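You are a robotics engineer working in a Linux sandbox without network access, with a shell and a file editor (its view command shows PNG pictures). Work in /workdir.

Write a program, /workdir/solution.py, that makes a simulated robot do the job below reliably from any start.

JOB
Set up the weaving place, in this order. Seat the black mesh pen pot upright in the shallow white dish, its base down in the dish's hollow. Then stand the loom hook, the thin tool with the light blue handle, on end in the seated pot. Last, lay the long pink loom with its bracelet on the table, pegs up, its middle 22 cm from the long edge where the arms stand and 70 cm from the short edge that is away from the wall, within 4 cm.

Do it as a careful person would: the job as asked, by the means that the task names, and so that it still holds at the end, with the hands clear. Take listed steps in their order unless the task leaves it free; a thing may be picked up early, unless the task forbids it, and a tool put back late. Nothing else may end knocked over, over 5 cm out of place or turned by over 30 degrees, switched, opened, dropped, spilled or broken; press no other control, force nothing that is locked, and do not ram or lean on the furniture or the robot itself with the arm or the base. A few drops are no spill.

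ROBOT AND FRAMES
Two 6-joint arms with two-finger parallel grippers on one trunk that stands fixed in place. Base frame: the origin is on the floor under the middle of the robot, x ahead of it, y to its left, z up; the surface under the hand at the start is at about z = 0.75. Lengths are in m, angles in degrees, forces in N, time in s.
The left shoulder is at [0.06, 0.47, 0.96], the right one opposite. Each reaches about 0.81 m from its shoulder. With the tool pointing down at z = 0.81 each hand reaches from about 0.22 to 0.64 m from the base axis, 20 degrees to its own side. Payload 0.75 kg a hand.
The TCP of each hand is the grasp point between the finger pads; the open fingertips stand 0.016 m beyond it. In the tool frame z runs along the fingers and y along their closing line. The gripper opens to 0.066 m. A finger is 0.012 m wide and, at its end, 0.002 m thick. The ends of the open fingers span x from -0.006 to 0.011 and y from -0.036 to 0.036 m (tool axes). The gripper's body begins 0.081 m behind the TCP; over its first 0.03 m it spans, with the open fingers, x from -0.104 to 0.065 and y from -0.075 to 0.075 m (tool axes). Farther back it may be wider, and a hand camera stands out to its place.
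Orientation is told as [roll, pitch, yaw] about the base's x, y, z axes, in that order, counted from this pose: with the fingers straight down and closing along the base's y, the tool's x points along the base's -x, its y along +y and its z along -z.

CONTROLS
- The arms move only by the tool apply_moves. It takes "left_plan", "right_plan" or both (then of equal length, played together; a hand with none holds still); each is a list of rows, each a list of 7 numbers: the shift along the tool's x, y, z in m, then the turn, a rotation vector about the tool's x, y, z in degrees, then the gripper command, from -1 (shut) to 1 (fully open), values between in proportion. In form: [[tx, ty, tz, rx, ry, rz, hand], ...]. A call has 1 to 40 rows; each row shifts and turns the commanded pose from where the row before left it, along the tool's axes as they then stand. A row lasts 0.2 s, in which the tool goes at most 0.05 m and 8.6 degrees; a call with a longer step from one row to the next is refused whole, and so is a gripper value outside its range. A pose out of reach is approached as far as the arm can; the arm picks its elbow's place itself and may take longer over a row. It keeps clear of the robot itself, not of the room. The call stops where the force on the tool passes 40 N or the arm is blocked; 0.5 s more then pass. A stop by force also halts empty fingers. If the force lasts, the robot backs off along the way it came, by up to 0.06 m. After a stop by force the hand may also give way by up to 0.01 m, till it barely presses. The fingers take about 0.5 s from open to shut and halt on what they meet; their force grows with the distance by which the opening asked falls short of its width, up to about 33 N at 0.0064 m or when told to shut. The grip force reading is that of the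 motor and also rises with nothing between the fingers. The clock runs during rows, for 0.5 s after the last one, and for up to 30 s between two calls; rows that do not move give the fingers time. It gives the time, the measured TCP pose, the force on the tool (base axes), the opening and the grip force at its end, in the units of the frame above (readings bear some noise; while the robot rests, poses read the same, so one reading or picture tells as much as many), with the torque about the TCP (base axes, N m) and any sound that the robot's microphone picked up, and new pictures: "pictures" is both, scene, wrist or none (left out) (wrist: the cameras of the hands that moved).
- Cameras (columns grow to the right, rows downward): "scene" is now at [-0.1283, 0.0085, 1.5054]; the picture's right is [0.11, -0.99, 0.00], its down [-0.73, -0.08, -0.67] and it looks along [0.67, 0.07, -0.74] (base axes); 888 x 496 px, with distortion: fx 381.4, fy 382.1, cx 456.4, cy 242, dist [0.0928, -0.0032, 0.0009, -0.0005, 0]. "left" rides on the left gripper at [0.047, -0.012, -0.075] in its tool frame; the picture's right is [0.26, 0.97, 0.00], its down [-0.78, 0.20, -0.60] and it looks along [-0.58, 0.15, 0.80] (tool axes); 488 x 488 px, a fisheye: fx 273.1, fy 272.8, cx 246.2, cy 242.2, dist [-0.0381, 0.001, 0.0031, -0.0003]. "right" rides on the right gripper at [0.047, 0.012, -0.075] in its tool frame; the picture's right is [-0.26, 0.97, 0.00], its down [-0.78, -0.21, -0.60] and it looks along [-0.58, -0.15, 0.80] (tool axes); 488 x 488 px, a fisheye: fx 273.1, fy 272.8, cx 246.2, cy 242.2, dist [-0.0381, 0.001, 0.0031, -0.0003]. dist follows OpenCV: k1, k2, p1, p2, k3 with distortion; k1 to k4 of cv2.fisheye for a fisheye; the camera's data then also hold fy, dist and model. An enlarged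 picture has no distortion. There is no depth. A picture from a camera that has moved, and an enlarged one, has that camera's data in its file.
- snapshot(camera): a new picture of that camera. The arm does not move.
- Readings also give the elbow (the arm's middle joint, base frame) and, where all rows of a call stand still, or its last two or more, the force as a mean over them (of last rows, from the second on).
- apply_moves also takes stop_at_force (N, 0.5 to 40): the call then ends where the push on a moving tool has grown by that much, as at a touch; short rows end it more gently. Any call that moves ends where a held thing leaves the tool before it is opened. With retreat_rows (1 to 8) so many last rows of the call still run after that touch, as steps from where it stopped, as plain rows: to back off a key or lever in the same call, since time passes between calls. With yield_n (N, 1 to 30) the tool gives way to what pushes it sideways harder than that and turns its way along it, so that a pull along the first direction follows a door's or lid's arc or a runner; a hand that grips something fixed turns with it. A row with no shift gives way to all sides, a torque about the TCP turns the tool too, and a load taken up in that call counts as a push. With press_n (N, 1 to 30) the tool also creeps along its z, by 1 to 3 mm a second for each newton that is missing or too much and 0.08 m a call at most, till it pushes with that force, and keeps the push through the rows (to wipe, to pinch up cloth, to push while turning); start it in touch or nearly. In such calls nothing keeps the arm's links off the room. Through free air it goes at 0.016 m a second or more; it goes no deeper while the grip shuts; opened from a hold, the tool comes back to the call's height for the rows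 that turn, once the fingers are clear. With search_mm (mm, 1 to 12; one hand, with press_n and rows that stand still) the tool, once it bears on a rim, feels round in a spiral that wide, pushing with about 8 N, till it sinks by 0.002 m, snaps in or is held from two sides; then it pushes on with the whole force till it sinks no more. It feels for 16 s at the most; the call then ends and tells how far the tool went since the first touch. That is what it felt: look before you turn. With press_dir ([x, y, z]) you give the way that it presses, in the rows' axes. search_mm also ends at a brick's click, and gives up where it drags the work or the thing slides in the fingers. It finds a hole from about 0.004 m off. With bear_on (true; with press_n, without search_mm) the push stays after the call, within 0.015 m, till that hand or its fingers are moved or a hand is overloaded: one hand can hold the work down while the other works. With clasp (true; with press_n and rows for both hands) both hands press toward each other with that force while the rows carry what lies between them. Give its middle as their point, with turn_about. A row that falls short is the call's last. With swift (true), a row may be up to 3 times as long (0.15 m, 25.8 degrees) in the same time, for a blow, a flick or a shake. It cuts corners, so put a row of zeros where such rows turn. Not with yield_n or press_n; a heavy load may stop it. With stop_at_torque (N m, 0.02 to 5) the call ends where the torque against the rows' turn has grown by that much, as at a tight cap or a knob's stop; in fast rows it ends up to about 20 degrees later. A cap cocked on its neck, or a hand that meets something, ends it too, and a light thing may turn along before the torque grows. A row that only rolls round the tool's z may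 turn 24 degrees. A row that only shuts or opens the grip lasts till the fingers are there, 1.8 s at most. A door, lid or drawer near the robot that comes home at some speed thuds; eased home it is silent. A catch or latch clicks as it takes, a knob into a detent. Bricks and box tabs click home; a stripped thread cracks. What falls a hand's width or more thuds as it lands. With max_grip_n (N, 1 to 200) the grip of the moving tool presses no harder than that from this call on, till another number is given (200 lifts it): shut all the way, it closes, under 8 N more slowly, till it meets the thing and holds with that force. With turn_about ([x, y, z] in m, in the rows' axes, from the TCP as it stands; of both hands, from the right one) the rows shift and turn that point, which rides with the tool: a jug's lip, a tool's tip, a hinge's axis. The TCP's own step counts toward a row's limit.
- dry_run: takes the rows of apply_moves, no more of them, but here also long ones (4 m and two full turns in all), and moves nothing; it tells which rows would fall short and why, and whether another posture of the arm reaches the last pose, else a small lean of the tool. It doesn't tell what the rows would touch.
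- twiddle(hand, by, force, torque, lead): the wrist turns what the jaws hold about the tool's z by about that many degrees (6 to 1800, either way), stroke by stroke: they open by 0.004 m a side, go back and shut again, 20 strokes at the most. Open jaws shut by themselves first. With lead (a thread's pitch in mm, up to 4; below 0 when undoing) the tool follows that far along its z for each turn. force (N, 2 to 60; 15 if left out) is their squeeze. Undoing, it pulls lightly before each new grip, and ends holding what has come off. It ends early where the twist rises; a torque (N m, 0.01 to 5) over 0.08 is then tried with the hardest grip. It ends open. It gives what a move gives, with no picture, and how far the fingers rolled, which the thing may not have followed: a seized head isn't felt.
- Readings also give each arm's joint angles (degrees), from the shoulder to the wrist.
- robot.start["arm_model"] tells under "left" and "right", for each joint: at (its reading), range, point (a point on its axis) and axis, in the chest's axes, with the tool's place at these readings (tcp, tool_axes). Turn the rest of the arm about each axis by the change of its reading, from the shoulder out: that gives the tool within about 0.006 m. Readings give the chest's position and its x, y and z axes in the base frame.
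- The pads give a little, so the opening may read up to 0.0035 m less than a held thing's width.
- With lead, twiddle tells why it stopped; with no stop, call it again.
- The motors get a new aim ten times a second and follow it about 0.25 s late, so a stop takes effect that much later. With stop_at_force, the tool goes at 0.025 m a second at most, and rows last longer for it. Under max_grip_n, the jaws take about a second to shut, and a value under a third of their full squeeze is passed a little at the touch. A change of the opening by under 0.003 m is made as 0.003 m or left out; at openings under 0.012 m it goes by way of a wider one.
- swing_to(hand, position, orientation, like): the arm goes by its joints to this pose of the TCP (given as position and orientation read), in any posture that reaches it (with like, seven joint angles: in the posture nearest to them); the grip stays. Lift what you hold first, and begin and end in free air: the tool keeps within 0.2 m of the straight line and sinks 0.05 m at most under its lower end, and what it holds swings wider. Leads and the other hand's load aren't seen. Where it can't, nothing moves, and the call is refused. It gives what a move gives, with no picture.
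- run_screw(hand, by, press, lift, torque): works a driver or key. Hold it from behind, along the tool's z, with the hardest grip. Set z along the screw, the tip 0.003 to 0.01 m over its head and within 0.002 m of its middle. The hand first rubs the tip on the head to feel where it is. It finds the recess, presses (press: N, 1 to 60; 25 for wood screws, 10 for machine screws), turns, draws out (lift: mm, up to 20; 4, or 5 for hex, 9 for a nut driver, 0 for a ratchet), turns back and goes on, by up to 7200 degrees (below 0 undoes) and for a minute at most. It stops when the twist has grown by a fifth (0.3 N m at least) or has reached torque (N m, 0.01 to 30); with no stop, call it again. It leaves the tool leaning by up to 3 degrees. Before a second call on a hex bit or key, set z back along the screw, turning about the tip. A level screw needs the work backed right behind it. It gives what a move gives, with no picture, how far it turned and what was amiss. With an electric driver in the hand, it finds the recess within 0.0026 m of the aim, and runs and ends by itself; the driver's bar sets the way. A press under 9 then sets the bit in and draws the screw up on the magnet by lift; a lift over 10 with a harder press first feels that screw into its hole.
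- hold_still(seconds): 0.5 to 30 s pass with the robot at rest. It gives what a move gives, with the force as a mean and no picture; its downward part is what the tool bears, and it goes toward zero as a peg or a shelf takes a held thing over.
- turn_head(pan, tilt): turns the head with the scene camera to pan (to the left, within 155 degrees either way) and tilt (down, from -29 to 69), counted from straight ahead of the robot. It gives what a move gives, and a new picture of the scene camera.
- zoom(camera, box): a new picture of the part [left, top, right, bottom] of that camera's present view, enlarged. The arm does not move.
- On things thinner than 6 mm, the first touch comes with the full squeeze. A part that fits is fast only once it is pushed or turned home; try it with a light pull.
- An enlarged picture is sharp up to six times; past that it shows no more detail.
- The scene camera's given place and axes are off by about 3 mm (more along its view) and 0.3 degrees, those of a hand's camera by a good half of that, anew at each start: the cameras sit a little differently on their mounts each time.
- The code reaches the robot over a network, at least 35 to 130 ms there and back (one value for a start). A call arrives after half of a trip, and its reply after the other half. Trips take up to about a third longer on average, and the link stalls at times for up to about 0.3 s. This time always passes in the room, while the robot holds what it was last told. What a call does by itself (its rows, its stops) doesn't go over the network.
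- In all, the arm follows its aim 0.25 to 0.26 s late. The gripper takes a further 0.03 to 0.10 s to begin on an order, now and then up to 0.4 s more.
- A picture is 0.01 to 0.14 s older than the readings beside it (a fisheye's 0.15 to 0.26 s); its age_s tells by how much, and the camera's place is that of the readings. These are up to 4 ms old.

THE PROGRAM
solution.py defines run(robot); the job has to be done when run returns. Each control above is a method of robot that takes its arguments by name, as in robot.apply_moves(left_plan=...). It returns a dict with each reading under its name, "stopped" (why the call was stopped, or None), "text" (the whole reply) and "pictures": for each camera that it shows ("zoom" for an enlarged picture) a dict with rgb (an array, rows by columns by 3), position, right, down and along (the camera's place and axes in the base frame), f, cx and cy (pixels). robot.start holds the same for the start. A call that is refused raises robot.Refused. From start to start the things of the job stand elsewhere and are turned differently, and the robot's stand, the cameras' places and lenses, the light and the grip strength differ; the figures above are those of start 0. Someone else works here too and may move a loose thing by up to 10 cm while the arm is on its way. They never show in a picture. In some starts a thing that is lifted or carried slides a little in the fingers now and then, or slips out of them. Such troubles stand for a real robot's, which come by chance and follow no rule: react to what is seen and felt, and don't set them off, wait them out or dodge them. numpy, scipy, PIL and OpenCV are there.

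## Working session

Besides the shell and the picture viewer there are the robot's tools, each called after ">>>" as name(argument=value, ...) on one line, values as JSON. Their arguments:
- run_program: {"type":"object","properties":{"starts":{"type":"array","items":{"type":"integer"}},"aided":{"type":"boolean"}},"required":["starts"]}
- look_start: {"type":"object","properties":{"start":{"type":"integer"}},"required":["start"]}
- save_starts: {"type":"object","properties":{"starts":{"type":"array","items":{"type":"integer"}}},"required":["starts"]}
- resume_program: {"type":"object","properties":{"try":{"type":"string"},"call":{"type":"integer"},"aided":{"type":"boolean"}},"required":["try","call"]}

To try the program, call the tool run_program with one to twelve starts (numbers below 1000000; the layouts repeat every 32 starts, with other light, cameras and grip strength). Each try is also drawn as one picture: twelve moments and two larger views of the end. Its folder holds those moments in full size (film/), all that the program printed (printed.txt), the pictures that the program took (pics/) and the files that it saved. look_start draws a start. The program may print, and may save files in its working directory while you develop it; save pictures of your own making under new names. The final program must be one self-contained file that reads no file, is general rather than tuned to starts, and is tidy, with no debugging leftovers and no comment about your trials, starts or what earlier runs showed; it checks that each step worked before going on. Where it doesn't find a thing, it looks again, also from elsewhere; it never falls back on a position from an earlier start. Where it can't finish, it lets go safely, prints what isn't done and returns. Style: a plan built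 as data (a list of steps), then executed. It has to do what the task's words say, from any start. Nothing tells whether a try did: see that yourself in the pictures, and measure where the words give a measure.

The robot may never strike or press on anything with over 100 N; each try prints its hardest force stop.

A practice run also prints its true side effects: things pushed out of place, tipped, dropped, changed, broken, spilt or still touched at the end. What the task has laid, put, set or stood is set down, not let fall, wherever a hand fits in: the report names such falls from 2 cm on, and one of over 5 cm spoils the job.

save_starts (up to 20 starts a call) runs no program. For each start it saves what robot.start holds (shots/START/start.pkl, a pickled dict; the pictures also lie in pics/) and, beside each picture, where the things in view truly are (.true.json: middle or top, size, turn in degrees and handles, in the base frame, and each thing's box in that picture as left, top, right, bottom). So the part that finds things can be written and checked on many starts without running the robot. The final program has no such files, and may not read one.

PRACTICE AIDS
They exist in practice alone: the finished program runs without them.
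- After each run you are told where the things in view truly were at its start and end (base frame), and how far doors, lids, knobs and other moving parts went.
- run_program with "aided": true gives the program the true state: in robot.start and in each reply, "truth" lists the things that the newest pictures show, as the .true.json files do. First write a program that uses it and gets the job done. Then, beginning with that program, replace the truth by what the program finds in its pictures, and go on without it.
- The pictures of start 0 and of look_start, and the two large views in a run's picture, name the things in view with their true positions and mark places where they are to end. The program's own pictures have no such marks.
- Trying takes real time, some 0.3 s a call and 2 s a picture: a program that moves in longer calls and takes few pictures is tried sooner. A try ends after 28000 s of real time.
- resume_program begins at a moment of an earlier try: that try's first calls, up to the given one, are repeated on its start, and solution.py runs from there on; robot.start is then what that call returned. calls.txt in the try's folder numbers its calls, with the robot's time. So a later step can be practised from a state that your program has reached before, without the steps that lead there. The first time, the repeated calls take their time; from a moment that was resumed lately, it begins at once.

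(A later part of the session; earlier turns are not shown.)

```bash
cd /workdir; cat src/a_head.py src/b_view.py src/c_find.py
```

```text
"""Set up the weaving place: pen pot into the dish, hook into the pot, loom to its place.

The head camera maps the table top. A hand camera's picture is matched to the wood grain of that
map, which tells where the hand truly is, so the things and the hands are measured in one frame.
"""
from collections import namedtuple
from contextlib import suppress

import cv2
import numpy as np
from scipy.optimize import least_squares
from scipy.spatial.transform import Rotation
from scipy.stats import theilslopes

# Lengths in m, angles in degrees.
TABLE_Z, TRAVEL_Z = 0.75, 0.99
POT_RADIUS, POT_HEIGHT, POT_WALL = 0.040, 0.098, 0.003
DISH_RADIUS, DISH_HEIGHT, SEAT_HEIGHT = 0.055, 0.024, 0.015
HOOK_LENGTH, HANDLE_LENGTH, HANDLE_WIDTH = 0.143, 0.086, 0.012
LOOM_LENGTH, LOOM_WIDTH = 0.312, 0.046
FROM_LONG_EDGE, FROM_SHORT_EDGE, LOOM_TOLERANCE = 0.22, 0.70, 0.04
FINGERTIP, FULL_OPENING = 0.018, 0.066
WORK_AREA = (0.20, 0.86, -0.66, 0.44)
UP = np.array([0.0, 0.0, 1.0])


class Trouble(Exception):
    """An attempt at a step did not work out."""


def turn(axes, *angles):
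    return Rotation.from_euler(axes, angles if len(axes) > 1 else angles[0], degrees=True).as_matrix()


def heading(vector):
    return float(np.degrees(np.arctan2(vector[1], vector[0])))


def toward(angle):
    return np.array([np.cos(np.radians(angle)), np.sin(np.radians(angle)), 0.0])


def wrap(angle, period=360.0):
    return (angle + period / 2) % period - period / 2


def at_height(point, z):
    return np.array([point[0], point[1], z])


def apart(a, b):
    """Distance between two points as seen from above."""
    return float(np.hypot(a[0] - b[0], a[1] - b[1]))


def unit(vector):
    return vector / np.linalg.norm(vector, axis=-1, keepdims=True)


def around(point, reach):
    return point[0] - reach, point[0] + reach, point[1] - reach, point[1] + reach


def grid(area, step, z):
    """Points of a level plane; rows run along x and columns along y."""
    lines = [low + step * np.arange(int((high - low) / step + 0.25)) for low, high in (area[:2], area[2:])]
    x, y = np.meshgrid(*lines, indexing="ij")
    return np.stack([x, y, np.full_like(x, z)], -1)


def plane(origin, first, firsts, second, seconds):
    """Points at given distances from an origin along two directions (rows, columns)."""
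    return origin + np.asarray(firsts)[:, None, None] * first + np.asarray(seconds)[:, None] * second


def blur(image, sigma):
    return cv2.GaussianBlur(image, (0, 0), sigma)


# ---------------------------------------------------------------- pictures

class View:
    """One picture with its camera."""

    def __init__(self, picture):
        self.rgb = np.ascontiguousarray(picture["rgb"], dtype=np.uint8)
        self.position = np.array(picture["position"], float)
        axes = np.array([picture["right"], picture["down"], picture["along"]], float).T
        self.axes = Rotation.from_matrix(axes).as_matrix()
        self.focal = np.array([picture["f"], picture.get("fy", picture["f"])])
        self.middle = np.array([picture["cx"], picture["cy"]])
        self.fisheye = picture.get("model") == "fisheye"
        self.dist = np.array(picture.get("dist", np.zeros(5)), float)

    def project(self, points):
        q, k = (np.asarray(points, float) - self.position) @ self.axes, self.dist
        if self.fisheye:
            r = np.hypot(q[..., 0], q[..., 1]) + 1e-12
            t = np.minimum(np.arctan2(r, q[..., 2]), 1.5)
            s = t * t
            n = q[..., :2] * (t * (1 + s * (k[0] + s * (k[1] + s * (k[2] + s * k[3])))) / r)[..., None]
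        else:
            n = q[..., :2] / np.maximum(q[..., 2:], 1e-3)
            if k.any():
                x, y = n[..., 0], n[..., 1]
                s = np.minimum(x * x + y * y, 6)
                gain = 1 + s * (k[0] + s * (k[1] + s * k[4]))
                n = np.stack([x * gain + 2 * k[2] * x * y + k[3] * (s + 2 * x * x),
                              y * gain + 2 * k[3] * x * y + k[2] * (s + 2 * y * y)], -1)
        return n * self.focal + self.middle

    def colours(self, points):
        """The colours seen at a 2-D array of points, and which of the points are in the picture."""
        pixels = self.project(points).astype(np.float32)
        seen = ((pixels >= 1) & (pixels <= np.array(self.rgb.shape[1::-1]) - 2)).all(-1)
        if self.fisheye:
            seen &= (((pixels - self.middle) / self.focal) ** 2).sum(-1) < 1.0
        return cv2.remap(self.rgb, pixels, None, cv2.INTER_LINEAR) * seen[..., None], seen


class Mosaic:
    """Pictures taken from one place; each point is read from the sharpest one that shows it."""

    def __init__(self, views):
        self.views = sorted(views, key=lambda view: view.focal[0])
        self.position = views[0].position

    def colours(self, points):
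        rgb, seen = self.views[0].colours(points)
        for view in self.views[1:]:
            more, inside = view.colours(points)
            rgb[inside] = more[inside]
            seen |= inside
        return rgb, seen


def hsv(rgb):
    return cv2.split(cv2.cvtColor(rgb, cv2.COLOR_RGB2HSV))


def is_wood(rgb):
    """Where the picture is overexposed, the wood looks yellower and paler."""
    hue, saturation, value = hsv(blur(rgb, 1))
    glare = value > 245
    return (hue >= 8) & (hue <= np.where(glare, 31, 21)) & (saturation > np.where(glare, 110, 150)) & (value > 35)


def wood_grain(rgb, mask):
    """The fine pattern of the wood, free of shadows and brightness."""
    weight = mask.astype(np.float32)

    def mean(image, sigma):
        return blur(image * weight, sigma) / (blur(weight, sigma) + 1e-4)

    level = np.log(rgb[..., :2].astype(np.float32).sum(-1) + 20)
    fine = mean(level, 0.8) - mean(level, 4)
    return fine / np.sqrt(mean(fine * fine, 10) + 1e-5) * weight


def shrink(mask, size):
    return cv2.erode(mask.astype(np.uint8), np.ones((size, size), np.uint8))


class TableMap:
    """The wood grain of the table as seen from above, to which hand cameras are matched."""

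    STEP = 0.001
    ROUNDS = ((24, 45, 4.0), (20, 8, 2.0), (16, 4, 1.2))  # half patch, search, tolerance (map steps)

    def __init__(self, mosaic):
        self.points = grid(WORK_AREA, self.STEP, TABLE_Z)
        rgb, _ = mosaic.colours(self.points)
        self.grain = wood_grain(rgb, shrink(is_wood(rgb), 3))

    def register(self, view, axis):
        """Correct the view's camera pose; False, and no change, if the grain does not match.

        The pose may be far off about the given axis, so several turns about it are tried.
        """
        position, axes = view.position, view.axes
        for angle in (0, 6, -6, 12, -12):
            view.position, view.axes = position, Rotation.from_rotvec(np.radians(angle) * axis).as_matrix() @ axes
            for half, search, tolerance in self.ROUNDS:
                seen, mapped = self._match(view, half, search)
                agreeing = self._fit(view, seen, mapped, tolerance) if len(seen) >= 6 else 0
                if agreeing < 6:
                    break
            turned = np.degrees(Rotation.from_matrix(view.axes @ axes.T).magnitude())
            near = turned < 18 and np.linalg.norm(view.position - position) < 0.04
            if near and agreeing >= max(20, 0.6 * len(seen)):
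                return True
        view.position, view.axes = position, axes
        return False

    def _match(self, view, half, search):
        """Where patches of the view seem to lie on the table, and where the map has them."""
        centre = (view.position[:2] + 0.05 * view.axes[:2, 2] - self.points[0, 0, :2]) / self.STEP
        low = np.maximum(centre.astype(int) - 260, 0)
        points = self.points[low[0]:low[0] + 520, low[1]:low[1] + 520]
        if min(points.shape[:2]) < 4 * half:
            return [], []
        rgb, _ = view.colours(points)
        usable = shrink(is_wood(rgb) & (unit(view.position - points)[..., 2] > 0.42), 5)
        grain = wood_grain(rgb, usable)
        padded = np.pad(self.grain, search)
        size, seen, mapped = 2 * half, [], []
        for i in range(0, grain.shape[0] - size, half):
            for j in range(0, grain.shape[1] - size, half):
                if usable[i:i + size, j:j + size].mean() < 0.6:
                    continue
                patch = grain[i:i + size, j:j + size]
                window = padded[low[0] + i:, low[1] + j:][:size + 2 * search, :size + 2 * search]
                score = cv2.matchTemplate(window, patch, cv2.TM_CCORR) / ((patch * patch).sum() + 1e-6)
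                if score.max() > 0.2:
                    seen.append(points[i + half, j + half])
                    mapped.append(seen[-1] + self.STEP * np.append(peak(score) - search, 0))
        return np.array(seen), np.array(mapped)

    def _fit(self, view, seen, mapped, tolerance):
        """Move the camera so that the patches land on their matches; how many then agree."""
        rays = seen - view.position

        def misfit(change):
            place, way = view.position + change[:3], Rotation.from_rotvec(change[3:]).apply(rays)
            return (place + way * ((TABLE_Z - place[2]) / way[:, 2:]) - mapped)[:, :2] / self.STEP

        start = misfit(np.zeros(6))
        slope = np.stack([(misfit(1e-4 * axis) - start) / 1e-4 for axis in np.eye(6)], -1)
        prior = np.diag([100.0] * 3 + [10.0] * 3)
        random, guesses = np.random.default_rng(0), []
        for _ in range(200):
            few = random.choice(len(seen), 3, replace=False)
            a = slope[few].reshape(-1, 6)
            guesses.append(-np.linalg.solve(a.T @ a + prior @ prior, a.T @ start[few].ravel()))
        guess = min(guesses, key=lambda g: np.minimum(((start + slope @ g) ** 2).sum(1), tolerance ** 2).sum())
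        change = least_squares(lambda c: np.r_[misfit(c).ravel(), 0.3 * prior @ c], guess, loss="cauchy",
                               f_scale=tolerance / 2, x_scale=[0.001] * 3 + [0.005] * 3).x
        agreeing = int((np.linalg.norm(misfit(change), axis=1) < tolerance).sum())
        view.position = view.position + change[:3]
        view.axes = Rotation.from_rotvec(change[3:]).as_matrix() @ view.axes
        return agreeing


def peak(score):
    """Row and column of the highest score, to a fraction of a step."""
    i, j = np.unravel_index(score.argmax(), score.shape)
    if not (0 < i < score.shape[0] - 1 and 0 < j < score.shape[1] - 1):
        return np.array([i, j], float)
    lines = score[i - 1:i + 2, j], score[i, j - 1:j + 2]
    return np.array([i, j]) + [0.5 * (a - c) / (a - 2 * b + c - 1e-9) for a, b, c in lines]


# ---------------------------------------------------------------- finding things

Pot = namedtuple("Pot", "foot axis")  # the middle of its underside, and the way to its rim
Bar = namedtuple("Bar", "point way")  # hook: butt and way to the tip; loom: middle and long way
Band = namedtuple("Band", "radius height half side")  # a circular edge: side +1 outer, -1 inner

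POT_BANDS = (Band(0.0405, 0.0940, 0.0030, 1), Band(0.0384, 0.0940, 0.0032, -1), Band(0.0405, 0.0052, 0.0047, 1))
POT_RINGS = ((0.0395, 0.094, 1), (0.047, 0.094, -0.6), (0.032, 0.094, -0.4),  # radius, height, weight
             (0.035, 0.004, 0.6), (0.047, 0.004, -0.6))
DISH_BANDS = (Band(DISH_RADIUS, DISH_HEIGHT - 0.001, 0.0007, 1),)

# How firmly a fit keeps a round thing's x, y, z and its two leans at their first values.
UPRIGHT = np.array([0, 0, 1e5, 1e4, 1e4])
KNOWN_HEIGHT = np.array([0, 0, 1e5, 10, 10])
FREE = np.array([0, 0, 300, 10, 10])


def ramp(value, zero, one):
    return np.clip((value.astype(np.float32) - zero) / (one - zero), 0, 1)


def wood_level(view):
    """How bright the table is in a picture; other brightnesses are judged against it."""
    rgb = (view.views[-1] if isinstance(view, Mosaic) else view).rgb[::3, ::3]
    wood = is_wood(np.ascontiguousarray(rgb))
    return float(np.median(rgb[..., 0][wood])) if wood.sum() > 50 else 170.0


def blackness(rgb, level):
    red, blue = rgb[..., 0].astype(np.float32), rgb[..., 2]
    return ramp(np.log((red + 1.2 * np.maximum(red - blue, 0) + 4) / level), 0.1, -1.4)


def whiteness(rgb, level):
    _, saturation, value = hsv(rgb)
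    green_lack = (rgb[..., 2].astype(np.float32) - rgb[..., 1]) / np.maximum(value, 1)
    return ramp(saturation, 130, 50) * ramp(value / level, 0.3, 0.6) * ramp(green_lack, 0.16, 0.08)


def is_handle(rgb):
    hue, saturation, value = hsv(rgb)
    return (hue >= 78) & (hue <= 102) & (saturation > 60) & (value > 35)


def is_loom(rgb):
    green, blue = rgb[..., 1].astype(np.float32), rgb[..., 2].astype(np.float32)
    return (blue > 1.1 * green + 3) & (blue > 0.5 * rgb[..., 0]) & (hsv(rgb)[1] > 35)


def ring_means(view, area, z, quality, rings, step=0.002):
    """For each place in the area, the mean quality in rings around it, at the height z."""
    pad = int(max(outer for _, outer in rings) / step) + 1
    points = grid(np.add(area, np.array([-1, 1, -1, 1]) * pad * step), step, z)
    rgb, seen = view.colours(points)
    seen = seen.astype(np.float32)
    value = quality(rgb, wood_level(view)) * seen
    radius, means = step * np.hypot(*np.mgrid[-pad:pad + 1, -pad:pad + 1]), []
    for inner, outer in rings:
        kernel = ramp(np.abs(radius - (inner + outer) / 2), (outer - inner + step) / 2, (outer - inner - step) / 2)
        kernel /= kernel.sum()
        mean = cv2.filter2D(value, -1, kernel) / np.maximum(cv2.filter2D(seen, -1, kernel), 0.5)
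        means.append(mean[pad:-pad, pad:-pad])
    return points[pad:-pad, pad:-pad], means


def best_places(points, score, count):
    score = score.copy()
    for _ in range(count):
        place = points.reshape(-1, 3)[score.argmax()]
        yield place, score.max()
        score[np.linalg.norm(points - place, axis=-1) < 0.025] = -np.inf


def fit_round(views, bands, quality, foot, axis, stiffness, reaches=(0.006, 0.003, 0.0015)):
    """Fit a round thing's circular edges to pictures.

    The stiffness holds the foot's x, y, z and the axis to their first values. Gives the foot, the
    axis and, for each picture and band, the part of the edge that was found.
    """
    angles = np.radians(np.arange(0, 360, 5.0))[:, None]
    east = unit(np.cross([0.1, 1, 0], axis))
    north, levels = np.cross(axis, east), [wood_level(view) for view in views]

    def edge(change, band, eye):
        tip = Rotation.from_rotvec(change[3] * east + change[4] * north)
        up, out = tip.apply(axis), tip.apply(np.cos(angles) * east + np.sin(angles) * north)
        points, tangent = foot + change[:3] + band.height * up + band.radius * out, np.cross(up, out)
        normal = unit(np.cross(tangent, points - eye))
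        normal *= band.side * np.sign((normal * out).sum(1, keepdims=True))
        return points + band.half * np.sign(normal @ up)[:, None] * up, normal, tangent

    change, step, half = np.zeros(5), 0.00025, 6
    for reach in reaches:
        offsets, found = np.arange(-reach - half * step, reach + (half + 0.5) * step, step), []
< truncated lines 347-350 >
...            line = points[:, None] + offsets[:, None] * normal[:, None]
                samples = [view.colours(line + along * tangent[:, None]) for along in (-0.0012, 0, 0.0012)]
                profile = np.mean([quality(rgb, level) for rgb, _ in samples], axis=0)
                fall = cv2.filter2D(profile, -1, -np.sin(np.linspace(-np.pi, np.pi, 2 * half + 1))[None] / 3.73)
                fall = fall[:, half:-half]
                strong = (fall.max(1) > 0.2) & samples[1][1].all(1)
                found.append((band, view.position, line[np.arange(len(line)), half + fall.argmax(1)], normal, strong))

        def gaps(c):
            return [1000 * ((edge(c, band, eye)[0] - spots) * normal).sum(1)[strong]
                    for band, eye, spots, normal, strong in found]

        change = least_squares(lambda c: np.concatenate(gaps(c) + [c * stiffness]), change, loss="cauchy",
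                               f_scale=200 * reach, x_scale=[0.001] * 3 + [0.01] * 2, max_nfev=25).x
    parts = np.reshape([(np.abs(gap) < 0.8).sum() / len(angles) for gap in gaps(change)], (len(views), -1))
    return foot + change[:3], Rotation.from_rotvec(change[3] * east + change[4] * north).apply(axis), parts


def find_dish(view, area=WORK_AREA):
    """The middle of the dish's underside."""
    points, (rim, beyond) = ring_means(view, area, TABLE_Z + DISH_HEIGHT, whiteness, ((0.046, 0.053), (0.058, 0.064)))
    fits = [fit_round([view], DISH_BANDS, whiteness, at_height(place, TABLE_Z), UP, UPRIGHT)
            for place, score in best_places(points, rim - beyond, 3) if score > 0.25]
    LOG('   dish fits',[f[2].max().round(2) for f in fits])#DEV
    fits = [fit for fit in fits if fit[2].max() > 0.33]
    return max(fits, key=lambda fit: fit[2].max())[0] if fits else None


def trace_pot(views, guesses, *stiffnesses):
    """The pot near one of some poses: the fit that explains most of its edges."""
    fits = [fit_round(views, POT_BANDS, blackness, *guess, stiffness, (0.008, 0.005, 0.003, 0.0015))
            for guess in guesses for stiffness in stiffnesses]
    foot, axis, parts = max(fits, key=lambda fit: fit[2].sum())
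    LOG('   trace_pot',np.array([f[2].mean() for f in fits]).round(2),parts.ravel().round(2),(1000*(foot-guesses[0].foot)).round(1),np.degrees(axis[:2]).round(1))#DEV
    return Pot(foot, axis) if parts.mean() > 0.21 and axis[2] > 0.8 else None


def likeliest_pots(views, feet, axes):
    """Of many poses, the two in which rim and floor are darkest against what lies beside them."""
    angles, east = np.radians(np.arange(0, 360, 12))[:, None], unit(np.cross([0.1, 1, 0], axes))
    out, score = np.cos(angles) * east[:, None] + np.sin(angles) * np.cross(axes, east)[:, None], 0
    for view in views:
        for radius, height, weight in POT_RINGS:
            rgb, seen = view.colours((feet + height * axes)[:, None] + radius * out)
            score += weight * (blackness(rgb, wood_level(view)) * seen).mean(1)
    return [Pot(feet[k], axes[k]) for k in np.argsort(-score)[:2]]


def trace_held_pot(views, pot, pivot, closing):
    """The pot in the fingers; it may have slid from the given pose and swung about the pivot."""
    forward = unit(np.cross(closing, UP))
    swing, roll, drop, slide = np.mgrid[-30:31:3, -12:13:4, -12:29:4, -12:13:4].reshape(4, -1, 1)
    turns = Rotation.from_rotvec(swing * closing + roll * forward, degrees=True)
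    feet = pivot + turns.apply(pot.foot - pivot) + (slide * forward - drop * UP) / 1000
    return trace_pot(views, likeliest_pots(views, feet, turns.apply(pot.axis)), FREE)


def find_pot(view, dish):
    """The pot, if it stands about upright on the table or on the dish."""
    guesses = []
    for area, floor, count in ((WORK_AREA, TABLE_Z, 4), (around(dish, DISH_RADIUS), TABLE_Z + SEAT_HEIGHT, 2)):
        points, (inside, rim, outside) = ring_means(view, area, floor + POT_HEIGHT - 0.003, blackness,
                                                    ((0.028, 0.033), (0.037, 0.040), (0.044, 0.049)))
        _, (base, beyond) = ring_means(view, area, floor + 0.004, blackness, ((0.030, 0.038), (0.044, 0.052)))
        score = rim - (inside + outside) / 2 + 0.5 * cv2.dilate(base - beyond, np.ones((9, 9), np.uint8))
        if floor == TABLE_Z:
            score[np.linalg.norm((points - dish)[..., :2], axis=-1) < DISH_RADIUS + POT_RADIUS / 2] = -np.inf
        guesses += [Pot(at_height(place, floor), UP) for place, _ in best_places(points, score, count)]
    return trace_pot([view], guesses, UPRIGHT, KNOWN_HEIGHT)


def long_axis(points):
    """Middle, way, length and width of a set of points that fills a strip."""
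    middle = points.mean(0)
    _, spread, ways = np.linalg.svd(points - middle, full_matrices=False)
    low, high = np.percentile((points - middle) @ ways[0], [0.5, 99.5])
    return middle + ways[0] * (low + high) / 2, ways[0], (high - low) / 0.99, spread[1] * np.sqrt(12 / len(points))


def handles(view, points):
    """The light blue strips that a picture shows on a plane of points, longest first."""
    mask = cv2.morphologyEx(is_handle(view.colours(points)[0]).astype(np.uint8), cv2.MORPH_OPEN, np.ones((4, 4)))
    count, labels, stats, _ = cv2.connectedComponentsWithStats(cv2.morphologyEx(mask, cv2.MORPH_CLOSE, np.ones((4, 4))))
    strips = [long_axis(points[labels == k]) for k in range(1, count) if stats[k, cv2.CC_STAT_AREA] > 200]
    return sorted((strip for strip in strips if 0.007 < strip[3] < 0.02), key=lambda strip: -strip[2])


def find_hook(view):
    """The hook lying on the table. Its tip is at the end that the shaft and the dark grip are nearer to."""
    for middle, way, length, _ in handles(view, grid(WORK_AREA, 0.001, TABLE_Z + HANDLE_WIDTH / 2)):
        if not 0.9 < length / HANDLE_LENGTH < 1.25:
            continue

        def tipward(way):
            side = np.cross(UP, way)
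            shaft = view.colours(plane(middle, side, np.linspace(-0.006, 0.006, 25), way, np.linspace(0.05, 0.085, 40)))
            grip = view.colours(plane(middle, side, np.linspace(-0.004, 0.004, 9), way, np.linspace(0.008, 0.02, 20)))
            across = np.median(hsv(shaft[0])[1], axis=1)
            paler = min(across[:4].mean(), across[-4:].mean()) - across[7:-7].min()
            return np.clip(paler / 80, 0, 1) - 4 * np.log(hsv(grip[0])[2].mean() + 1)

        LOG('   hook votes',tipward(way),tipward(-way),length)#DEV
        way = max(way, -way, key=tipward)
        return Bar(middle - way * HANDLE_LENGTH / 2, way)
    return None


def dodge(view, spot, way):
    """The sideways shift that keeps the fingers off a thing close beside the hook, and still off the hook."""
    across, edge = np.arange(-28, 29) / 1000, long_edge(view)
    points = plane(at_height(spot, TABLE_Z), way, across[18:-18], np.cross(UP, way), across)
    rgb, _ = view.colours(points)
    on_table = edge is None or (points - edge[0]) @ edge[1] > 0.003
    taken = (on_table & ~is_wood(rgb) & shrink(~is_handle(rgb), 7)).mean(0) > 0.3
    left, right = (np.abs(across[taken & (across * sign > HANDLE_WIDTH / 2)]).min(initial=0.028) for sign in (1, -1))
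    return np.clip(left - right, -0.005, 0.005) * np.cross(UP, way)


def trace_hook(views, hook, backgrounds=(None, None)):
    """The hook near a given pose, wherever it is held or lies: the handle that two cameras agree on.

    Each line of sight that shows light blue, and did not in the background picture from the same
    place, has to meet the handle; hidden parts don't matter.
    """
    middle, span, radius = hook.point + hook.way * HANDLE_LENGTH / 2, np.arange(-0.12, 0.12, 0.0007), HANDLE_WIDTH / 2
    sights = []
    for view, background in zip(views, backgrounds):
        ahead = unit(middle - view.position)
        across = unit(np.cross(ahead, [0.01, 0, 1]))
        points = plane(middle, across, span, np.cross(ahead, across), span)
        mask = cv2.morphologyEx(is_handle(view.colours(points)[0]).astype(np.uint8), cv2.MORPH_OPEN, np.ones((6, 6)))
        if background is not None:
            mask &= shrink(~is_handle(background.colours(points)[0]), 7)
        sights.append((view.position, unit(points[::2, ::2][mask[::2, ::2] > 0] - view.position)))

    def passes(change):
        """For each camera: by how many mm its lines miss the handle, and where along it they pass."""
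        way = unit(hook.way + change[3:])
        for eye, rays in sights:
            normals, offset = np.cross(way, rays), eye - middle - change[:3]
            sine = np.linalg.norm(normals, axis=1) + 1e-6
            along = (np.cross(offset, rays) * normals).sum(1) / sine ** 2
            beside = np.abs(normals @ offset) / sine - 0.75 * radius
            beyond = (np.abs(along) - HANDLE_LENGTH / 2) * sine - radius * np.abs(rays @ way)
            nearness = np.linalg.norm(eye - middle) / np.linalg.norm(offset)
            yield 1000 * nearness * np.hypot(np.maximum(beside, 0), np.maximum(beyond, 0)), along

    def misfit(change):
        return np.concatenate([miss for miss, _ in passes(change)] + [np.tile(change * stiffness, 30)])

    # The wide search follows a hook that has swung; the narrow one is not misled by other blue things.
    stiffness = np.array([100, 100, 100, 3, 3, 3])
    for scales in ((20, 6, 1.5), (3, 1.5)):
        change = np.zeros(6)
        for scale in scales:
            change = least_squares(misfit, change, loss="cauchy", f_scale=scale, x_scale=1 / stiffness, max_nfev=40).x
        fits, way, centre = list(passes(change)), unit(hook.way + change[3:]), middle + change[:3]
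        LOG('   trace_hook',[((m<2.5).sum(),(m<12).sum(),len(m),round(1000*np.ptp(a[m<2.5])) if (m<2.5).any() else 0) for m,a in fits].__repr__().replace('np.int64',''),1000*change[:3],np.degrees(change[3:]))#DEV
        if centre[2] < TABLE_Z or any((miss < 2.5).sum() < max(40, 0.85 * (miss < 12).sum()) for miss, _ in fits):
            continue
        if np.ptp(np.concatenate([along[miss < 2.5] for miss, along in fits])) > 0.85 * HANDLE_LENGTH:
            return Bar(centre - way * HANDLE_LENGTH / 2, way)
    return None


def find_standing_hook(view, pot):
    """The hook standing in the pot: of all ways it can lean on the rim, the one that fits its handle."""
    feet = np.array([pot.foot + 0.004 * pot.axis + reach * toward(angle)
                     for reach in (0.006, 0.015, 0.024, 0.033) for angle in range(0, 360, 15)])
    rests = np.array([pot.foot + POT_HEIGHT * pot.axis + 0.031 * toward(angle) for angle in range(0, 360, 5)])
    ways = unit(rests[:, None] - feet).reshape(-1, 3)
    feet = np.tile(feet, (len(rests), 1))
    points = feet[:, None] + np.linspace(HOOK_LENGTH - HANDLE_LENGTH, HOOK_LENGTH, 20)[:, None] * ways[:, None]
    cover = is_handle(view.colours(points)[0]).mean(1)
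    best = cover.argmax()
    LOG('   standing cover',cover[best],feet[best]-pot.foot,ways[best])#DEV
    return Bar(points[best, -1], -ways[best]) if cover[best] > 0.6 else None


def trace_loom(view, loom):
    """The loom near a given pose, by the middle line of its outline against the wood."""
    along, across, side = np.arange(-200, 201) / 1000, np.arange(-45, 46) / 1000, np.cross(UP, loom.way)
    rgb, _ = view.colours(plane(at_height(loom.point, TABLE_Z + 0.013), loom.way, along, side, across))
    solid = cv2.morphologyEx((~is_wood(rgb)).astype(np.uint8), cv2.MORPH_CLOSE, np.ones((25, 3)))
    width, pink, within = solid.sum(1), is_loom(rgb).sum(1) > 20, np.abs(along) < LOOM_LENGTH / 2 - 0.012
    clean = within & pink & (width > 40) & (width < 68) & ~solid[:, [0, -1]].any(1)
    LOG('   trace_loom',clean.sum(),(within & (width < 20)).sum(),(pink & (np.abs(along) > 0.19)).sum())#DEV
    if clean.sum() < 30 or (within & (width < 20)).sum() > 5 or (pink & (np.abs(along) > 0.19)).sum() > 5:
        return None
    slope, offset = theilslopes((solid @ across)[clean] / width[clean], along[clean], method="joint")[:2]
    return Bar(loom.point + offset * side, unit(loom.way + slope * side))


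def find_loom(view):
    """The loom lying on the table."""
    step = 0.003
    points = grid(WORK_AREA, step, TABLE_Z + 0.013)
    mask = cv2.morphologyEx(is_loom(view.colours(points)[0]).astype(np.uint8), cv2.MORPH_CLOSE, np.ones((4, 4)))
    mask, reach = blur(mask.astype(np.float32), 1.5), int(LOOM_LENGTH / 2 / step) + 2
    offsets, guesses = step * np.moveaxis(np.mgrid[-reach:reach + 1, -reach:reach + 1], 0, -1), []
    for angle in range(0, 180, 3):
        along, across = np.abs(offsets @ toward(angle)[:2]), np.abs(offsets @ toward(angle + 90)[:2])
        kernel = ((along < LOOM_LENGTH / 2) & (across < LOOM_WIDTH / 2)).astype(np.float32)
        cover = cv2.filter2D(mask, -1, kernel / kernel.sum(), borderType=cv2.BORDER_CONSTANT)
        guesses.append((cover.max(), angle, cover.argmax()))
    cover, angle, index = max(guesses)
    if cover < 0.7:
        return None
    loom = Bar(at_height(points.reshape(-1, 3)[index], TABLE_Z), toward(angle))
    return trace_loom(view, loom) or loom


def table_edge(view, start, inward, along):
    """A point on a straight edge of the table and its inward normal, searched from outside."""
    depth = np.arange(0, 0.45, 0.001)
    lines = start + along[:, None, None] * np.cross(UP, inward) + depth[:, None] * inward
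    rgb, _ = view.colours(lines)
    rgb = cv2.blur(rgb, (1, 3))
    top = is_wood(rgb) * ramp(rgb[..., 0] / wood_level(view), 0.25, 0.55)
    rise = cv2.filter2D(top, -1, np.r_[-np.ones(8), 0, np.ones(8)][None] / 8)
    crest = (rise > 0.5) & (rise == cv2.dilate(rise, np.ones((1, 15), np.uint8)))
    spots = lines[crest]
    if len(spots) < len(along) / 3:
        return None
    # The edge is the outermost long straight line along which the wood begins.
    found = []
    for angle in np.arange(-12, 12.1, 0.5):
        normal = turn("Z", angle) @ inward
        level = np.sort(spots @ normal)
        votes = np.searchsorted(level, level + 0.003) - np.searchsorted(level, level - 0.003)
        found.append((votes.max(), angle, level[votes.argmax()]))
    votes, angle, level = max(found)
    if votes < len(along) / 3:
        return None
    middle, way, _, _ = long_axis(spots[np.abs(spots @ (turn("Z", angle) @ inward) - level) < 0.004])
    normal = np.cross(UP, way)
    return middle, normal * np.sign(normal @ inward)


def long_edge(view):
    """The edge of the table where the arms stand."""
    return table_edge(view, np.array([0.18, 0, TABLE_Z]), toward(0), np.arange(-0.5, 0.55, 0.004))


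def find_loom_place(view):
    """Where the loom's middle belongs. The wall is at the robot's right."""
    front = long_edge(view)
    if front is None:
        return None
    end = table_edge(view, np.array([front[0][0], 0.9, TABLE_Z]), toward(-90), np.arange(0.03, 0.55, 0.004))
    if end is None:
        return None
    normals = np.array([front[1][:2], end[1][:2]])
    levels = [front[0] @ front[1] + FROM_LONG_EDGE, end[0] @ end[1] + FROM_SHORT_EDGE]
    return at_height(np.linalg.solve(normals, levels), TABLE_Z)
```

```bash
cd /workdir; cat src/d_arm.py src/a_zdev.py; cat build.sh lint.py dev.py
```

```text
# ---------------------------------------------------------------- arms

class Arm:
    """One arm, commanded by where its tool is truly to be.

    A posture is (waist, shoulder, elbow, pitch, side, roll). A stance is the tool's (tilt, side,
    roll) relative to the arm's upright plane: tilt 0 points down and 90 straight outward. With
    side 0 the forearm does not turn, and the wrist may pass through its stretched position.
    """

    DOWN = np.diag([-1.0, 1.0, -1.0])
    ROLL_LIMIT = 170

    def __init__(self, robot, side):
        self.robot, self.side = robot, side
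        self.sign = 1 if side == "right" else -1
        model = robot.start["arm_model"][side]
        shoulder, elbow, wrist = (np.array(model["point"][k]) for k in (1, 3, 5))
        self.shoulder = shoulder + robot.start["chest position"]
        self.links = np.linalg.norm([elbow - shoulder, wrist - elbow, model["tcp"] - wrist], axis=1)
        self.shift, self.twist = np.zeros(3), np.eye(3)  # the true pose against the read one
        self.asked_opening, self.shut = FULL_OPENING, False
        self.way_back = []  # poses that return what it holds
        self.reply = robot.start
        self.command = self.aim = self.read_posture()

    # Kinematics, in terms of the readings.

    def forward(self, posture):
        waist, shoulder, elbow, pitch, side, roll = posture
        upper, fore = np.radians([shoulder, shoulder + elbow])
        out, up = self.links[:2] @ np.array([[np.sin(upper), np.cos(upper)], [np.sin(fore), np.cos(fore)]])
        axes = turn("ZYX", waist, shoulder + elbow + pitch, side) @ turn("Z", roll)
        return self.shoulder + out * toward(waist) + up * UP + self.links[2] * axes[:, 2], axes

    def _wrist(self, position, stance):
        """The waist angle, and how far out and up from the shoulder the wrist lies."""
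        tilt, side = np.radians(stance[:2])
        way, hand = position - self.shoulder, self.links[2]
        flat, aside = np.hypot(*way[:2]), -hand * np.sin(side)
        waist = heading(way) - np.degrees(np.arcsin(np.clip(aside / flat, -1, 1)))
        out = np.sqrt(max(flat ** 2 - aside ** 2, 0)) - hand * np.cos(side) * np.sin(tilt)
        return waist, out, way[2] + hand * np.cos(side) * np.cos(tilt)

    def stretch(self, position, stance):
        """The wrist's distance from the shoulder, as a part of the arm's length."""
        return np.hypot(*self._wrist(position, stance)[1:]) / self.links[:2].sum()

    def inverse(self, position, stance):
        if not 0.25 < self.stretch(position, stance) < 0.995:
            raise Trouble(f"a place is out of the {self.side} arm's reach")
        waist, out, up = self._wrist(position, stance)
        (a, b), c = self.links[:2], np.hypot(out, up)
        upper = np.degrees(np.arctan2(out, up) - np.arccos((a * a + c * c - b * b) / (2 * a * c)))
        elbow = 180 - np.degrees(np.arccos((a * a + b * b - c * c) / (2 * a * b)))
        return np.array([waist, upper, elbow, 180 - stance[0] - upper - elbow, stance[1], stance[2]])

    @staticmethod
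    def stance_in(posture):
        return np.array([180 - posture[1:4].sum(), posture[4], posture[5]])

    @staticmethod
    def _stance_of(waist, axes):
        pitch, side, roll = Rotation.from_matrix(turn("Z", -waist) @ axes).as_euler("YXZ", degrees=True)
        return np.array([wrap(180 - pitch), side, roll])

    def read_pose(self):
        angles = self.reply[self.side + "_orientation"]
        return np.array(self.reply[self.side + "_position"]), turn("xyz", *angles) @ self.DOWN

    def read_posture(self):
        position, axes = self.read_pose()
        waist = heading(position - self.links[2] * axes[:, 2] - self.shoulder)
        return self.inverse(position, self._stance_of(waist, axes))

    # The true pose.

    def true_axes(self, position, stance):
        waist = self._wrist(position, stance)[0]
        return turn("ZYX", waist, 180 - stance[0], stance[1]) @ self.twist @ turn("Z", stance[2])

    def _offset(self, position):
        return turn("Z", heading(position - self.shoulder)) @ self.shift

    @property
    def position(self):
        position = self.read_pose()[0]
        return position + self._offset(position)

    @property
    def stance(self):
        return self.stance_in(self.read_posture())

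    @property
    def axes(self):
        return self.true_axes(self.read_pose()[0], self.stance)

    @property
    def opening(self):
        return self.reply[self.side + "_opening"]

    @property
    def holding(self):
        return self.shut and self.opening > self.asked_opening + 0.001

    def stance_for(self, position, axes):
        """The stance that gives the tool these true axes at this position, as far as the roll can."""
        stance = np.zeros(3)
        for _ in range(6):
            roll = turn("Z", stance[2])
            stance = self._stance_of(self._wrist(position, stance)[0], axes @ roll.T @ self.twist.T @ roll)
        nearest = self.aim[5] + wrap(stance[2] - self.aim[5])
        stance[2] = np.clip(nearest if abs(nearest) < 185 else stance[2], -self.ROLL_LIMIT, self.ROLL_LIMIT)
        return stance

    def pose_placing(self, held, wanted):
        """The pose, with side 0, that brings a point and a direction of the tool's frame to the wanted ones."""
        position, stance = wanted[0], np.array([45.0, 0, 0])
        for _ in range(4):
            stance[::2] = least_squares(lambda x: self.true_axes(position, (x[0], 0, x[1])) @ held[1] - wanted[1],
                                        stance[::2]).x
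            position = wanted[0] - self.true_axes(position, stance) @ held[0]
        return position, stance

    def to_tool(self, thing):
        return type(thing)(self.axes.T @ (thing[0] - self.position), self.axes.T @ thing[1])

    def from_tool(self, thing):
        return type(thing)(self.position + self.axes @ thing[0], self.axes @ thing[1])

    def look(self, table):
        """A picture of the hand camera; its match with the table's map renews the true pose."""
        self.play([self.command], pictures="wrist")
        view = View(self.reply["pictures"][self.side])
        position, axes = self.read_pose()
        mount, mount_axes = axes.T @ (view.position - position), axes.T @ view.axes
        view.position, view.axes = self.position + self.axes @ mount, self.axes @ mount_axes
        view.matched = table.register(view, self.axes[:, 2])
        LOG('   look',self.side,view.matched,1000*self.shift,Rotation.from_matrix(self.twist).as_rotvec(degrees=True))#DEV
        if view.matched:
            true = view.axes @ mount_axes.T
            roll = turn("Z", self.stance[2])
            self.twist = roll @ axes.T @ true @ roll.T
            self.shift = turn("Z", -heading(position - self.shoulder)) @ (view.position - true @ mount - position)
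        return view

    # Motion.

    def play(self, postures, pictures="none", **options):
        """Send rows that pass through these postures."""
        rows, last, grip = [], self.command, 2 * self.asked_opening / FULL_OPENING - 1
        position, axes = self.forward(last)
        for goal in postures:
            end, end_axes = self.forward(goal)
            angle = np.degrees(Rotation.from_matrix(axes.T @ end_axes).magnitude())
            count = int(max(np.linalg.norm(end - position) / 0.045, angle / 8)) + 1
            for posture in np.linspace(last, goal, count + 1)[1:]:
                end, end_axes = self.forward(posture)
                spin = Rotation.from_matrix(axes.T @ end_axes).as_rotvec(degrees=True)
                rows.append([float(v) for v in (*axes.T @ (end - position), *spin, grip)])
                position, axes = end, end_axes
            last = goal
        for first in range(0, len(rows), 40):
            self.reply = self.robot.apply_moves(**{self.side + "_plan": rows[first:first + 40]},
                                                pictures=pictures, **options)
            if self.reply["stopped"] or "out of reach" in self.reply["text"]:
                self.command = self.read_posture()
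                LOG('   STOP',[(k,v) for k,v in self.reply.items() if k.startswith(self.side) or k in ('time','stopped')],self.reply['text'].split(chr(10))[-2:])#DEV
                raise Trouble(f"the {self.side} arm stopped: {self.reply['stopped'] or 'out of reach'}")
        self.command = last

    def _leads(self, posture):
        """How far the command runs ahead of each joint as it falls and as it rises, due to friction."""
        position, axes = self.forward(posture)
        out = apart(position - 0.8 * self.links[2] * axes[:, 2], self.shoulder)
        return np.array([[-0.15, 0.39 - 6.0 * out, -0.87, -0.25, 0, -0.2], [0.15, 0.3 - 1.2 * out, 0, 0.25, 0, 0.2]])

    def move(self, position, stance=None, speed=0.12):
        """Go straight to a true position, allowing for each joint's friction, and come to rest."""
        here = self.read_posture()
        here[4] = self.aim[4]
        start, start_stance = self.forward(here)[0], self.stance_in(here)
        stance = self.stance_in(self.aim) if stance is None else np.array(stance, float)
        end = position - self._offset(position)
        self.aim = self.inverse(end, stance)
        count = int(np.ceil(max(np.linalg.norm(end - start) / (0.2 * speed), 1,
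                                np.abs(stance - start_stance).sum() / 6, np.abs(self.aim - here)[:4].max() / 5)))
        lead, run, postures = (self.command - here) * [1, 1, 1, 1, 0, 1], np.zeros(6), []
        for part in np.linspace(0, 1, count + 1)[1:]:
            posture = self.inverse(start + part * (end - start), start_stance + part * (stance - start_stance))
            step, here = posture - here, posture
            run = np.where(step * run > 0, run + step, step)
            lead = lead + (np.choose(run > 0, self._leads(posture)) - lead) * np.minimum(np.abs(run) / 0.15, 1)
            postures.append(posture + lead)
        self.play(postures + [postures[-1]] * 2)
        LEADS.append((self.side,self.aim,run,speed,self.command-self.read_posture()))#DEV
        LOG('   move',self.reply['time'],self.side,position,stance.round(1),'err',(1000*(self.position-position)).round(1),(self.stance-stance).round(1),'open',self.opening)#DEV

    def carry(self, position, stance, speed=0.12):
        """Move with something in the fingers, and note the pose for the way back."""
        self.move(position, stance, speed)
        self.way_back.append((position, stance))

    def feel_table(self, position, stance):
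        """Touch the table with the fingertips, then hold them just clear of it."""
        self.move(position - 0.002 * UP, stance, speed=0.03)
        touched = self.position[2]
        LOG('   touched',1000*(touched-position[2]),self.reply.get(self.side+'_mean force'))#DEV
        for _ in range(3):
            self.move(at_height(position, touched + 0.002))
            if 0.0005 < self.position[2] - touched < 0.0035:
                break

    def swing(self, position, stance):
        """Go by the joints to a pose in free air; this also fixes the commanded pose anew."""
        posture = self.inverse(np.array(position, float), stance)
        position, axes = self.forward(posture)
        waist, shoulder, elbow, pitch, _, roll = posture
        self.reply = self.robot.swing_to(
            hand=self.side, position=position.tolist(),
            orientation=Rotation.from_matrix(axes @ self.DOWN).as_euler("xyz", degrees=True).tolist(),
            like=[float(v) for v in (self.sign * waist, shoulder - 11, 0, elbow + 11, 0, pitch, self.sign * roll)])
        self.command = self.aim = posture

    def shut_fingers(self, to):
        self.asked_opening, self.shut = to, True
        self.play([self.command] * 4)

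    def let_go(self):
        self.asked_opening, self.shut, self.way_back = min(self.opening + 0.024, FULL_OPENING), False, []
        self.play([self.command] * 4)

    def drawn_in(self, position, stance):
        """The position, or the nearest one toward the shoulder that the arm reaches with ease."""
        while self.stretch(position, stance) > 0.93:
            position = position + 0.005 * toward(heading(self.shoulder - position))
        return position

    def park(self):
        if self.position[2] < TRAVEL_Z:
            self.move(self.drawn_in(at_height(self.position, TRAVEL_Z), self.stance_in(self.aim)))
        self.swing(self.shoulder + [0.22, 0, 0.1], (0, 0, 0))


import pickle,builtins#DEV
np.set_printoptions(suppress=True,precision=3,linewidth=200)#DEV
LEADS=[];CASES=[]#DEV
def LOG(*a):#DEV
    with open('log.txt','a') as f: builtins.print(*[np.round(x,3) if isinstance(x,(np.ndarray,float,np.floating)) else x for x in a],file=f)#DEV
def print(*a):#DEV
    LOG(*a)#DEV
    if not str(a[0]).startswith('Going'): builtins.print(*a)#DEV
def TRUTH(arm,tag,est,name=None):#DEV
    if 'truth' not in arm.robot.start or name is None or est is None: return#DEV
    T={t['name']:t for t in arm.robot.snapshot(camera='scene')['truth']}#DEV
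    if name in T: LOG('   TRUTH',tag,'est-true',(1000*(est-np.array(T[name]['centre']))).round(1),'tilt',T[name]['tilt'],'yaw',T[name]['yaw'],T[name]['foot_top_z'])#DEV
#!/bin/bash
cd /workdir
if [ "$1" = final ]; then cat $(ls src/[a-y]_*.py | LC_ALL=C sort) | grep -v '#DEV' > solution.py; else cat $(ls src/[a-y]_*.py | LC_ALL=C sort) > solution.py; fi
python -c "import ast;ast.parse(open('/workdir/solution.py').read())" && wc -l solution.py
import ast,re,collections
s=open('solution.py').read(); t=ast.parse(s)
for i,l in enumerate(s.split('\n'),1):
    if len(l)>120: print('long',i,len(l))
    if re.search(r'DEV|LOG|truth|TRUTH|open\(|debug',l): print('left',i,l)
loads=collections.Counter(n.id for n in ast.walk(t) if isinstance(n,ast.Name) and isinstance(n.ctx,ast.Load))
attrs=collections.Counter(n.attr for n in ast.walk(t) if isinstance(n,ast.Attribute) and isinstance(n.ctx,ast.Load))
for n in ast.walk(t):
    if isinstance(n,(ast.FunctionDef,ast.ClassDef)) and not loads[n.name] and not attrs[n.name] and not n.name.startswith('__'): print('unused def',n.name)
    if isinstance(n,ast.Attribute) and isinstance(n.ctx,ast.Store) and not attrs[n.attr]: print('unused attr',n.attr)
    if isinstance(n,ast.Name) and isinstance(n.ctx,ast.Store) and not loads[n.id] and not attrs[n.id] and n.id!='_': print('unused name',n.id,n.lineno)
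    if isinstance(n,ast.FunctionDef):
        used={m.id for m in ast.walk(n) if isinstance(m,ast.Name) and isinstance(m.ctx,ast.Load)}
        for a in n.args.args:
            if a.arg not in used and a.arg!='self': print('unused arg',n.name,a.arg)
        for m in ast.walk(n):
            if isinstance(m,ast.Name) and isinstance(m.ctx,ast.Store) and m.id not in used and m.id!='_': print('unused local',n.name,m.id)
    if isinstance(n,(ast.Import,ast.ImportFrom)):
        for a in n.names:
            if not loads[a.asname or a.name]: print('unused import',a.name)
import pickle,glob,sys,numpy as np,cv2,os,json
np.set_printoptions(suppress=True,precision=3,linewidth=200)
src=''.join(open(f).read() for f in sorted(glob.glob('/workdir/src/[a-y]_*.py')))
exec(src)
print=builtins.print
LOG=lambda *a:None
from sheet import sheet
def mk(d):
    v=View.__new__(View); v.__dict__.update(d); return v
def data():
    for f in sorted(glob.glob('/workdir/runs/00[67]*/data.pkl')):
        D=pickle.load(open(f,'rb')); D['survey']=[mk(v) for v in D['survey']]; D['wrist']=[(t,mk(v),p,a) for t,v,p,a in D['wrist']]
        yield f.split('/')[-2],D
def loadpic(f):
    d=json.load(open(f.replace('.png','.json'))); d['rgb']=cv2.imread(f)[:,:,::-1]; return View(d)
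def show(rgb): return np.ascontiguousarray(rgb[::-1,::-1,::-1])
```

```bash
cd /workdir; grep -n -v "^   move\|^   look\|dish fits\|trace_pot" runs/033_start346/log.txt | cut -c1-220 | head -90; ls runs/033_start346/pics | grep png | tr '\n' ' '
```

```text
3:   seated? [-0.382 -1.759 15.   ] [-2.503  1.102]
4:   standing cover 0.0 [0.006 0.    0.004] [0.217 0.019 0.976]
5:Going to stand the loom hook in the pot.
6:   hook votes -20.944 -19.498 0.087
9:   dodge [-2.479 -0.322  0.   ]
12:   dodge [-2.479 -0.322  0.   ]
15:   trace_hook [((499), (499), 517, 88), ((346), (346), 346, 57)] [-2.043 -0.723 -1.639] [-0.097 -0.01  -0.394]
16:   dodge [-1.488 -0.191  0.   ]
19:   trace_hook [((492), (498), 516, 89), ((492), (493), 493, 84)] [ 0.938 -0.828 -1.322] [ 0.651  0.116 -1.008]
20:   dodge [-1.98  -0.277  0.   ]
24:   touched -2.338 [0.47, -0.28, 4.48]
28:   closed 0.013 23.3
32:   STOP [('stopped', 'stopped in row 6 (right hand): the held thing left the tool; the commanded pose is now the measured one'), ('time', 187.0), ('right_position', [0.4549, -0.0323, 0.9942]), ('right_orientation', [-
33:Trouble: the right arm stopped: stopped in row 6 (right hand): the held thing left the tool; the commanded pose is now the measured one
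38:   seated? [-0.323 -1.622 15.   ] [-2.523  0.978]
39:   standing cover 0.45 [0.032 0.009 0.004] [-0.393  0.224  0.892]
40:Going to stand the loom hook in the pot.
41:   hook votes -19.369 -21.458 0.084
44:   dodge [ 0.  0. -0.]
47:   dodge [ 0.  0. -0.]
50:   trace_hook [((463), (463), 463, 85), ((557), (560), 560, 88)] [-9.612 -1.574  7.464] [-11.286   2.339  12.215]
51:   dodge [ 0.  0. -0.]
54:   trace_hook [((464), (464), 464, 84), ((524), (528), 528, 90)] [-0.025 -0.47   0.258] [0.031 0.063 0.272]
55:   dodge [ 0.  0. -0.]
59:   touched -0.52 [3.94, -3.84, 7.03]
61:   closed 0.011 24.2
68:   trace_hook [((118), (118), 118, 85), ((508), (514), 514, 85)] [-12.381  -4.792   1.947] [ 2.13  -3.607  0.17 ]
69:   ways [ 0.153  0.129 -0.98 ] [ 0.19   0.067 -0.979]
70:   from butt 0.024
74:   trace_hook [((117), (117), 117, 94), ((457), (459), 459, 84)] [ 0.423 -0.367 -0.307] [ 0.277 -0.821 -0.045]
75:   ways [ 0.157  0.122 -0.98 ] [ 0.162  0.108 -0.981]
76:   from butt 0.024
79:   trace_hook [((121), (121), 121, 100), ((384), (386), 386, 85)] [-1.007 -0.217  1.045] [0.761 0.408 0.188]
80:   ways [ 0.159  0.122 -0.98 ] [ 0.172  0.129 -0.977]
81:   from butt 0.025
88:   seated? [ 1.058 -0.519 15.   ] [-2.645  0.738]
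89:   standing cover 1.0 [0.032 0.009 0.004] [-0.581 -0.063  0.811]
90:   trace_loom 164 0 0
91:   laid? [ 0.424 -0.114  0.75 ] [ 0.57  -0.039  0.75 ] 62.54
92:Going to lay the loom in its place.
93:   goal [0. 0. 0.] 50.54 62.54
98:   trace_loom 10 0 0
99:Trouble: the loom is no longer where it was
103:   seated? [ 0.825 -0.932 15.   ] [-2.35   1.142]
104:   standing cover 1.0 [0.032 0.009 0.004] [-0.578 -0.058  0.814]
105:   trace_loom 160 0 0
106:   laid? [ 0.425 -0.114  0.75 ] [ 0.572 -0.038  0.75 ] 62.643
107:Going to lay the loom in its place.
108:   goal [0. 0. 0.] 50.643 62.643
113:   trace_loom 9 0 0
114:Trouble: the loom is no longer where it was
118:   seated? [ 0.003 -1.708 15.   ] [-1.92  1.65]
119:   standing cover 1.0 [0.032 0.009 0.004] [-0.574 -0.051  0.817]
120:   trace_loom 163 0 0
121:   laid? [ 0.425 -0.114  0.75 ] [ 0.571 -0.038  0.75 ] 62.759
122:Going to lay the loom in its place.
123:   goal [0. 0. 0.] 50.759 62.759
126:Trouble: the hand camera does not recognise the table
129:   seated? [ 0.011 -1.714 15.   ] [-1.903  1.638]
130:   standing cover 1.0 [0.033 0.    0.004] [-0.581 -0.     0.814]
131:   trace_loom 164 0 0
132:   laid? [ 0.424 -0.113  0.75 ] [ 0.57  -0.039  0.75 ] 62.684
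133:Going to lay the loom in its place.
134:   goal [0. 0. 0.] 50.684 62.684
139:   trace_loom 9 0 0
140:Trouble: the loom is no longer where it was
144:   seated? [ 0.739 -1.041 15.   ] [-2.323  1.239]
145:   standing cover 1.0 [0.033 0.    0.004] [-0.585  0.018  0.811]
146:   trace_loom 162 0 0
147:   laid? [ 0.425 -0.114  0.75 ] [ 0.572 -0.038  0.75 ] 62.56
148:Going to lay the loom in its place.
149:   goal [0. 0. 0.] 50.56 62.56
154:   trace_loom 10 0 0
155:Trouble: the loom is no longer where it was
159:   seated? [-0.081 -1.638 15.   ] [-1.884  1.592]
160:   standing cover 1.0 [0.032 0.009 0.004] [-0.574 -0.052  0.817]
161:   trace_loom 163 0 0
162:   laid? [ 0.425 -0.114  0.75 ] [ 0.571 -0.038  0.75 ] 62.726
163:Going to lay the loom in its place.
164:   goal [0. 0. 0.] 50.726 62.726
169:   trace_loom 13 0 0
170:Trouble: the loom is no longer where it was
174:   seated? [ 0.207 -1.732 15.   ] [-2.037  1.713]
175:   standing cover 1.0 [0.033 0.    0.004] [-0.582  0.001  0.813]
176:   trace_loom 164 0 0
177:   laid? [ 0.424 -0.113  0.75 ] [ 0.57  -0.039  0.75 ] 62.684
178:Going to lay the loom in its place.
179:   goal [0. 0. 0.] 50.684 62.684
184:   trace_loom 11 0 0
185:Trouble: the loom is no longer where it was
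115_scene.png 117_scene.png 118_zoom.png 119_zoom.png 120_zoom.png 121_zoom.png 122_zoom.png 123_zoom.png 125_left.png 128_right.png 131_right.png 133_right.png 153_scene.png 155_scene.png 156_zoom.png 157_zoom.png 158_zoom.png 159_zoom.png 160_zoom.png 161_zoom.png 163_right.png 166_left.png 168_left.png 170_left.png 183_right.png 184_zoom.png 185_zoom.png 187_right.png 188_zoom.png 190_right.png 191_zoom.png 201_scene.png 203_scene.png 204_zoom.png 205_zoom.png 206_zoom.png 207_zoom.png 208_zoom.png 209_zoom.png 211_right.png 213_right.png 218_scene.png 220_scene.png 221_zoom.png 222_zoom.png 223_zoom.png 224_zoom.png 225_zoom.png 226_zoom.png 228_right.png 230_right.png 235_scene.png 237_scene.png 238_zoom.png 239_zoom.png 240_zoom.png 241_zoom.png 242_zoom.png 243_zoom.png 245_right.png 248_scene.png 250_scene.png 251_zoom.png 252_zoom.png 253_zoom.png 254_zoom.png 255_zoom.png 256_zoom.png 258_right.png 260_right.png 264_scene.png 266_scene.png 267_zoom.png 268_zoom.png 269_zoom.png 270_zoom.png 271_zoom.png 272_zoom.png 274_right.png 276_right.png 280_scene.png 282_scene.png 283_zoom.png 284_zoom.png 285_zoom.png 286_zoom.png 287_zoom.png 288_zoom.png 290_right.png 292_right.png 296_scene.png 298_scene.png 299_zoom.png 300_zoom.png 301_zoom.png 302_zoom.png 303_zoom.png 304_zoom.png 306_right.png 308_right.png 312_scene.png 314_scene.png 315_zoom.png 316_zoom.png 317_zoom.png 318_zoom.png 319_zoom.png 320_zoom.png 322_right.png 324_right.png 328_scene.png 330_scene.png 331_zoom.png 332_zoom.png 333_zoom.png 334_zoom.png 335_zoom.png 336_zoom.png 338_right.png 340_right.png 342_right.png 356_scene.png 358_scene.png 359_zoom.png 360_zoom.png 361_zoom.png 362_zoom.png 363_zoom.png 364_zoom.png 366_right.png 369_scene.png 371_scene.png 372_zoom.png 373_zoom.png 374_zoom.png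 375_zoom.png 376_zoom.png 377_zoom.png 
```

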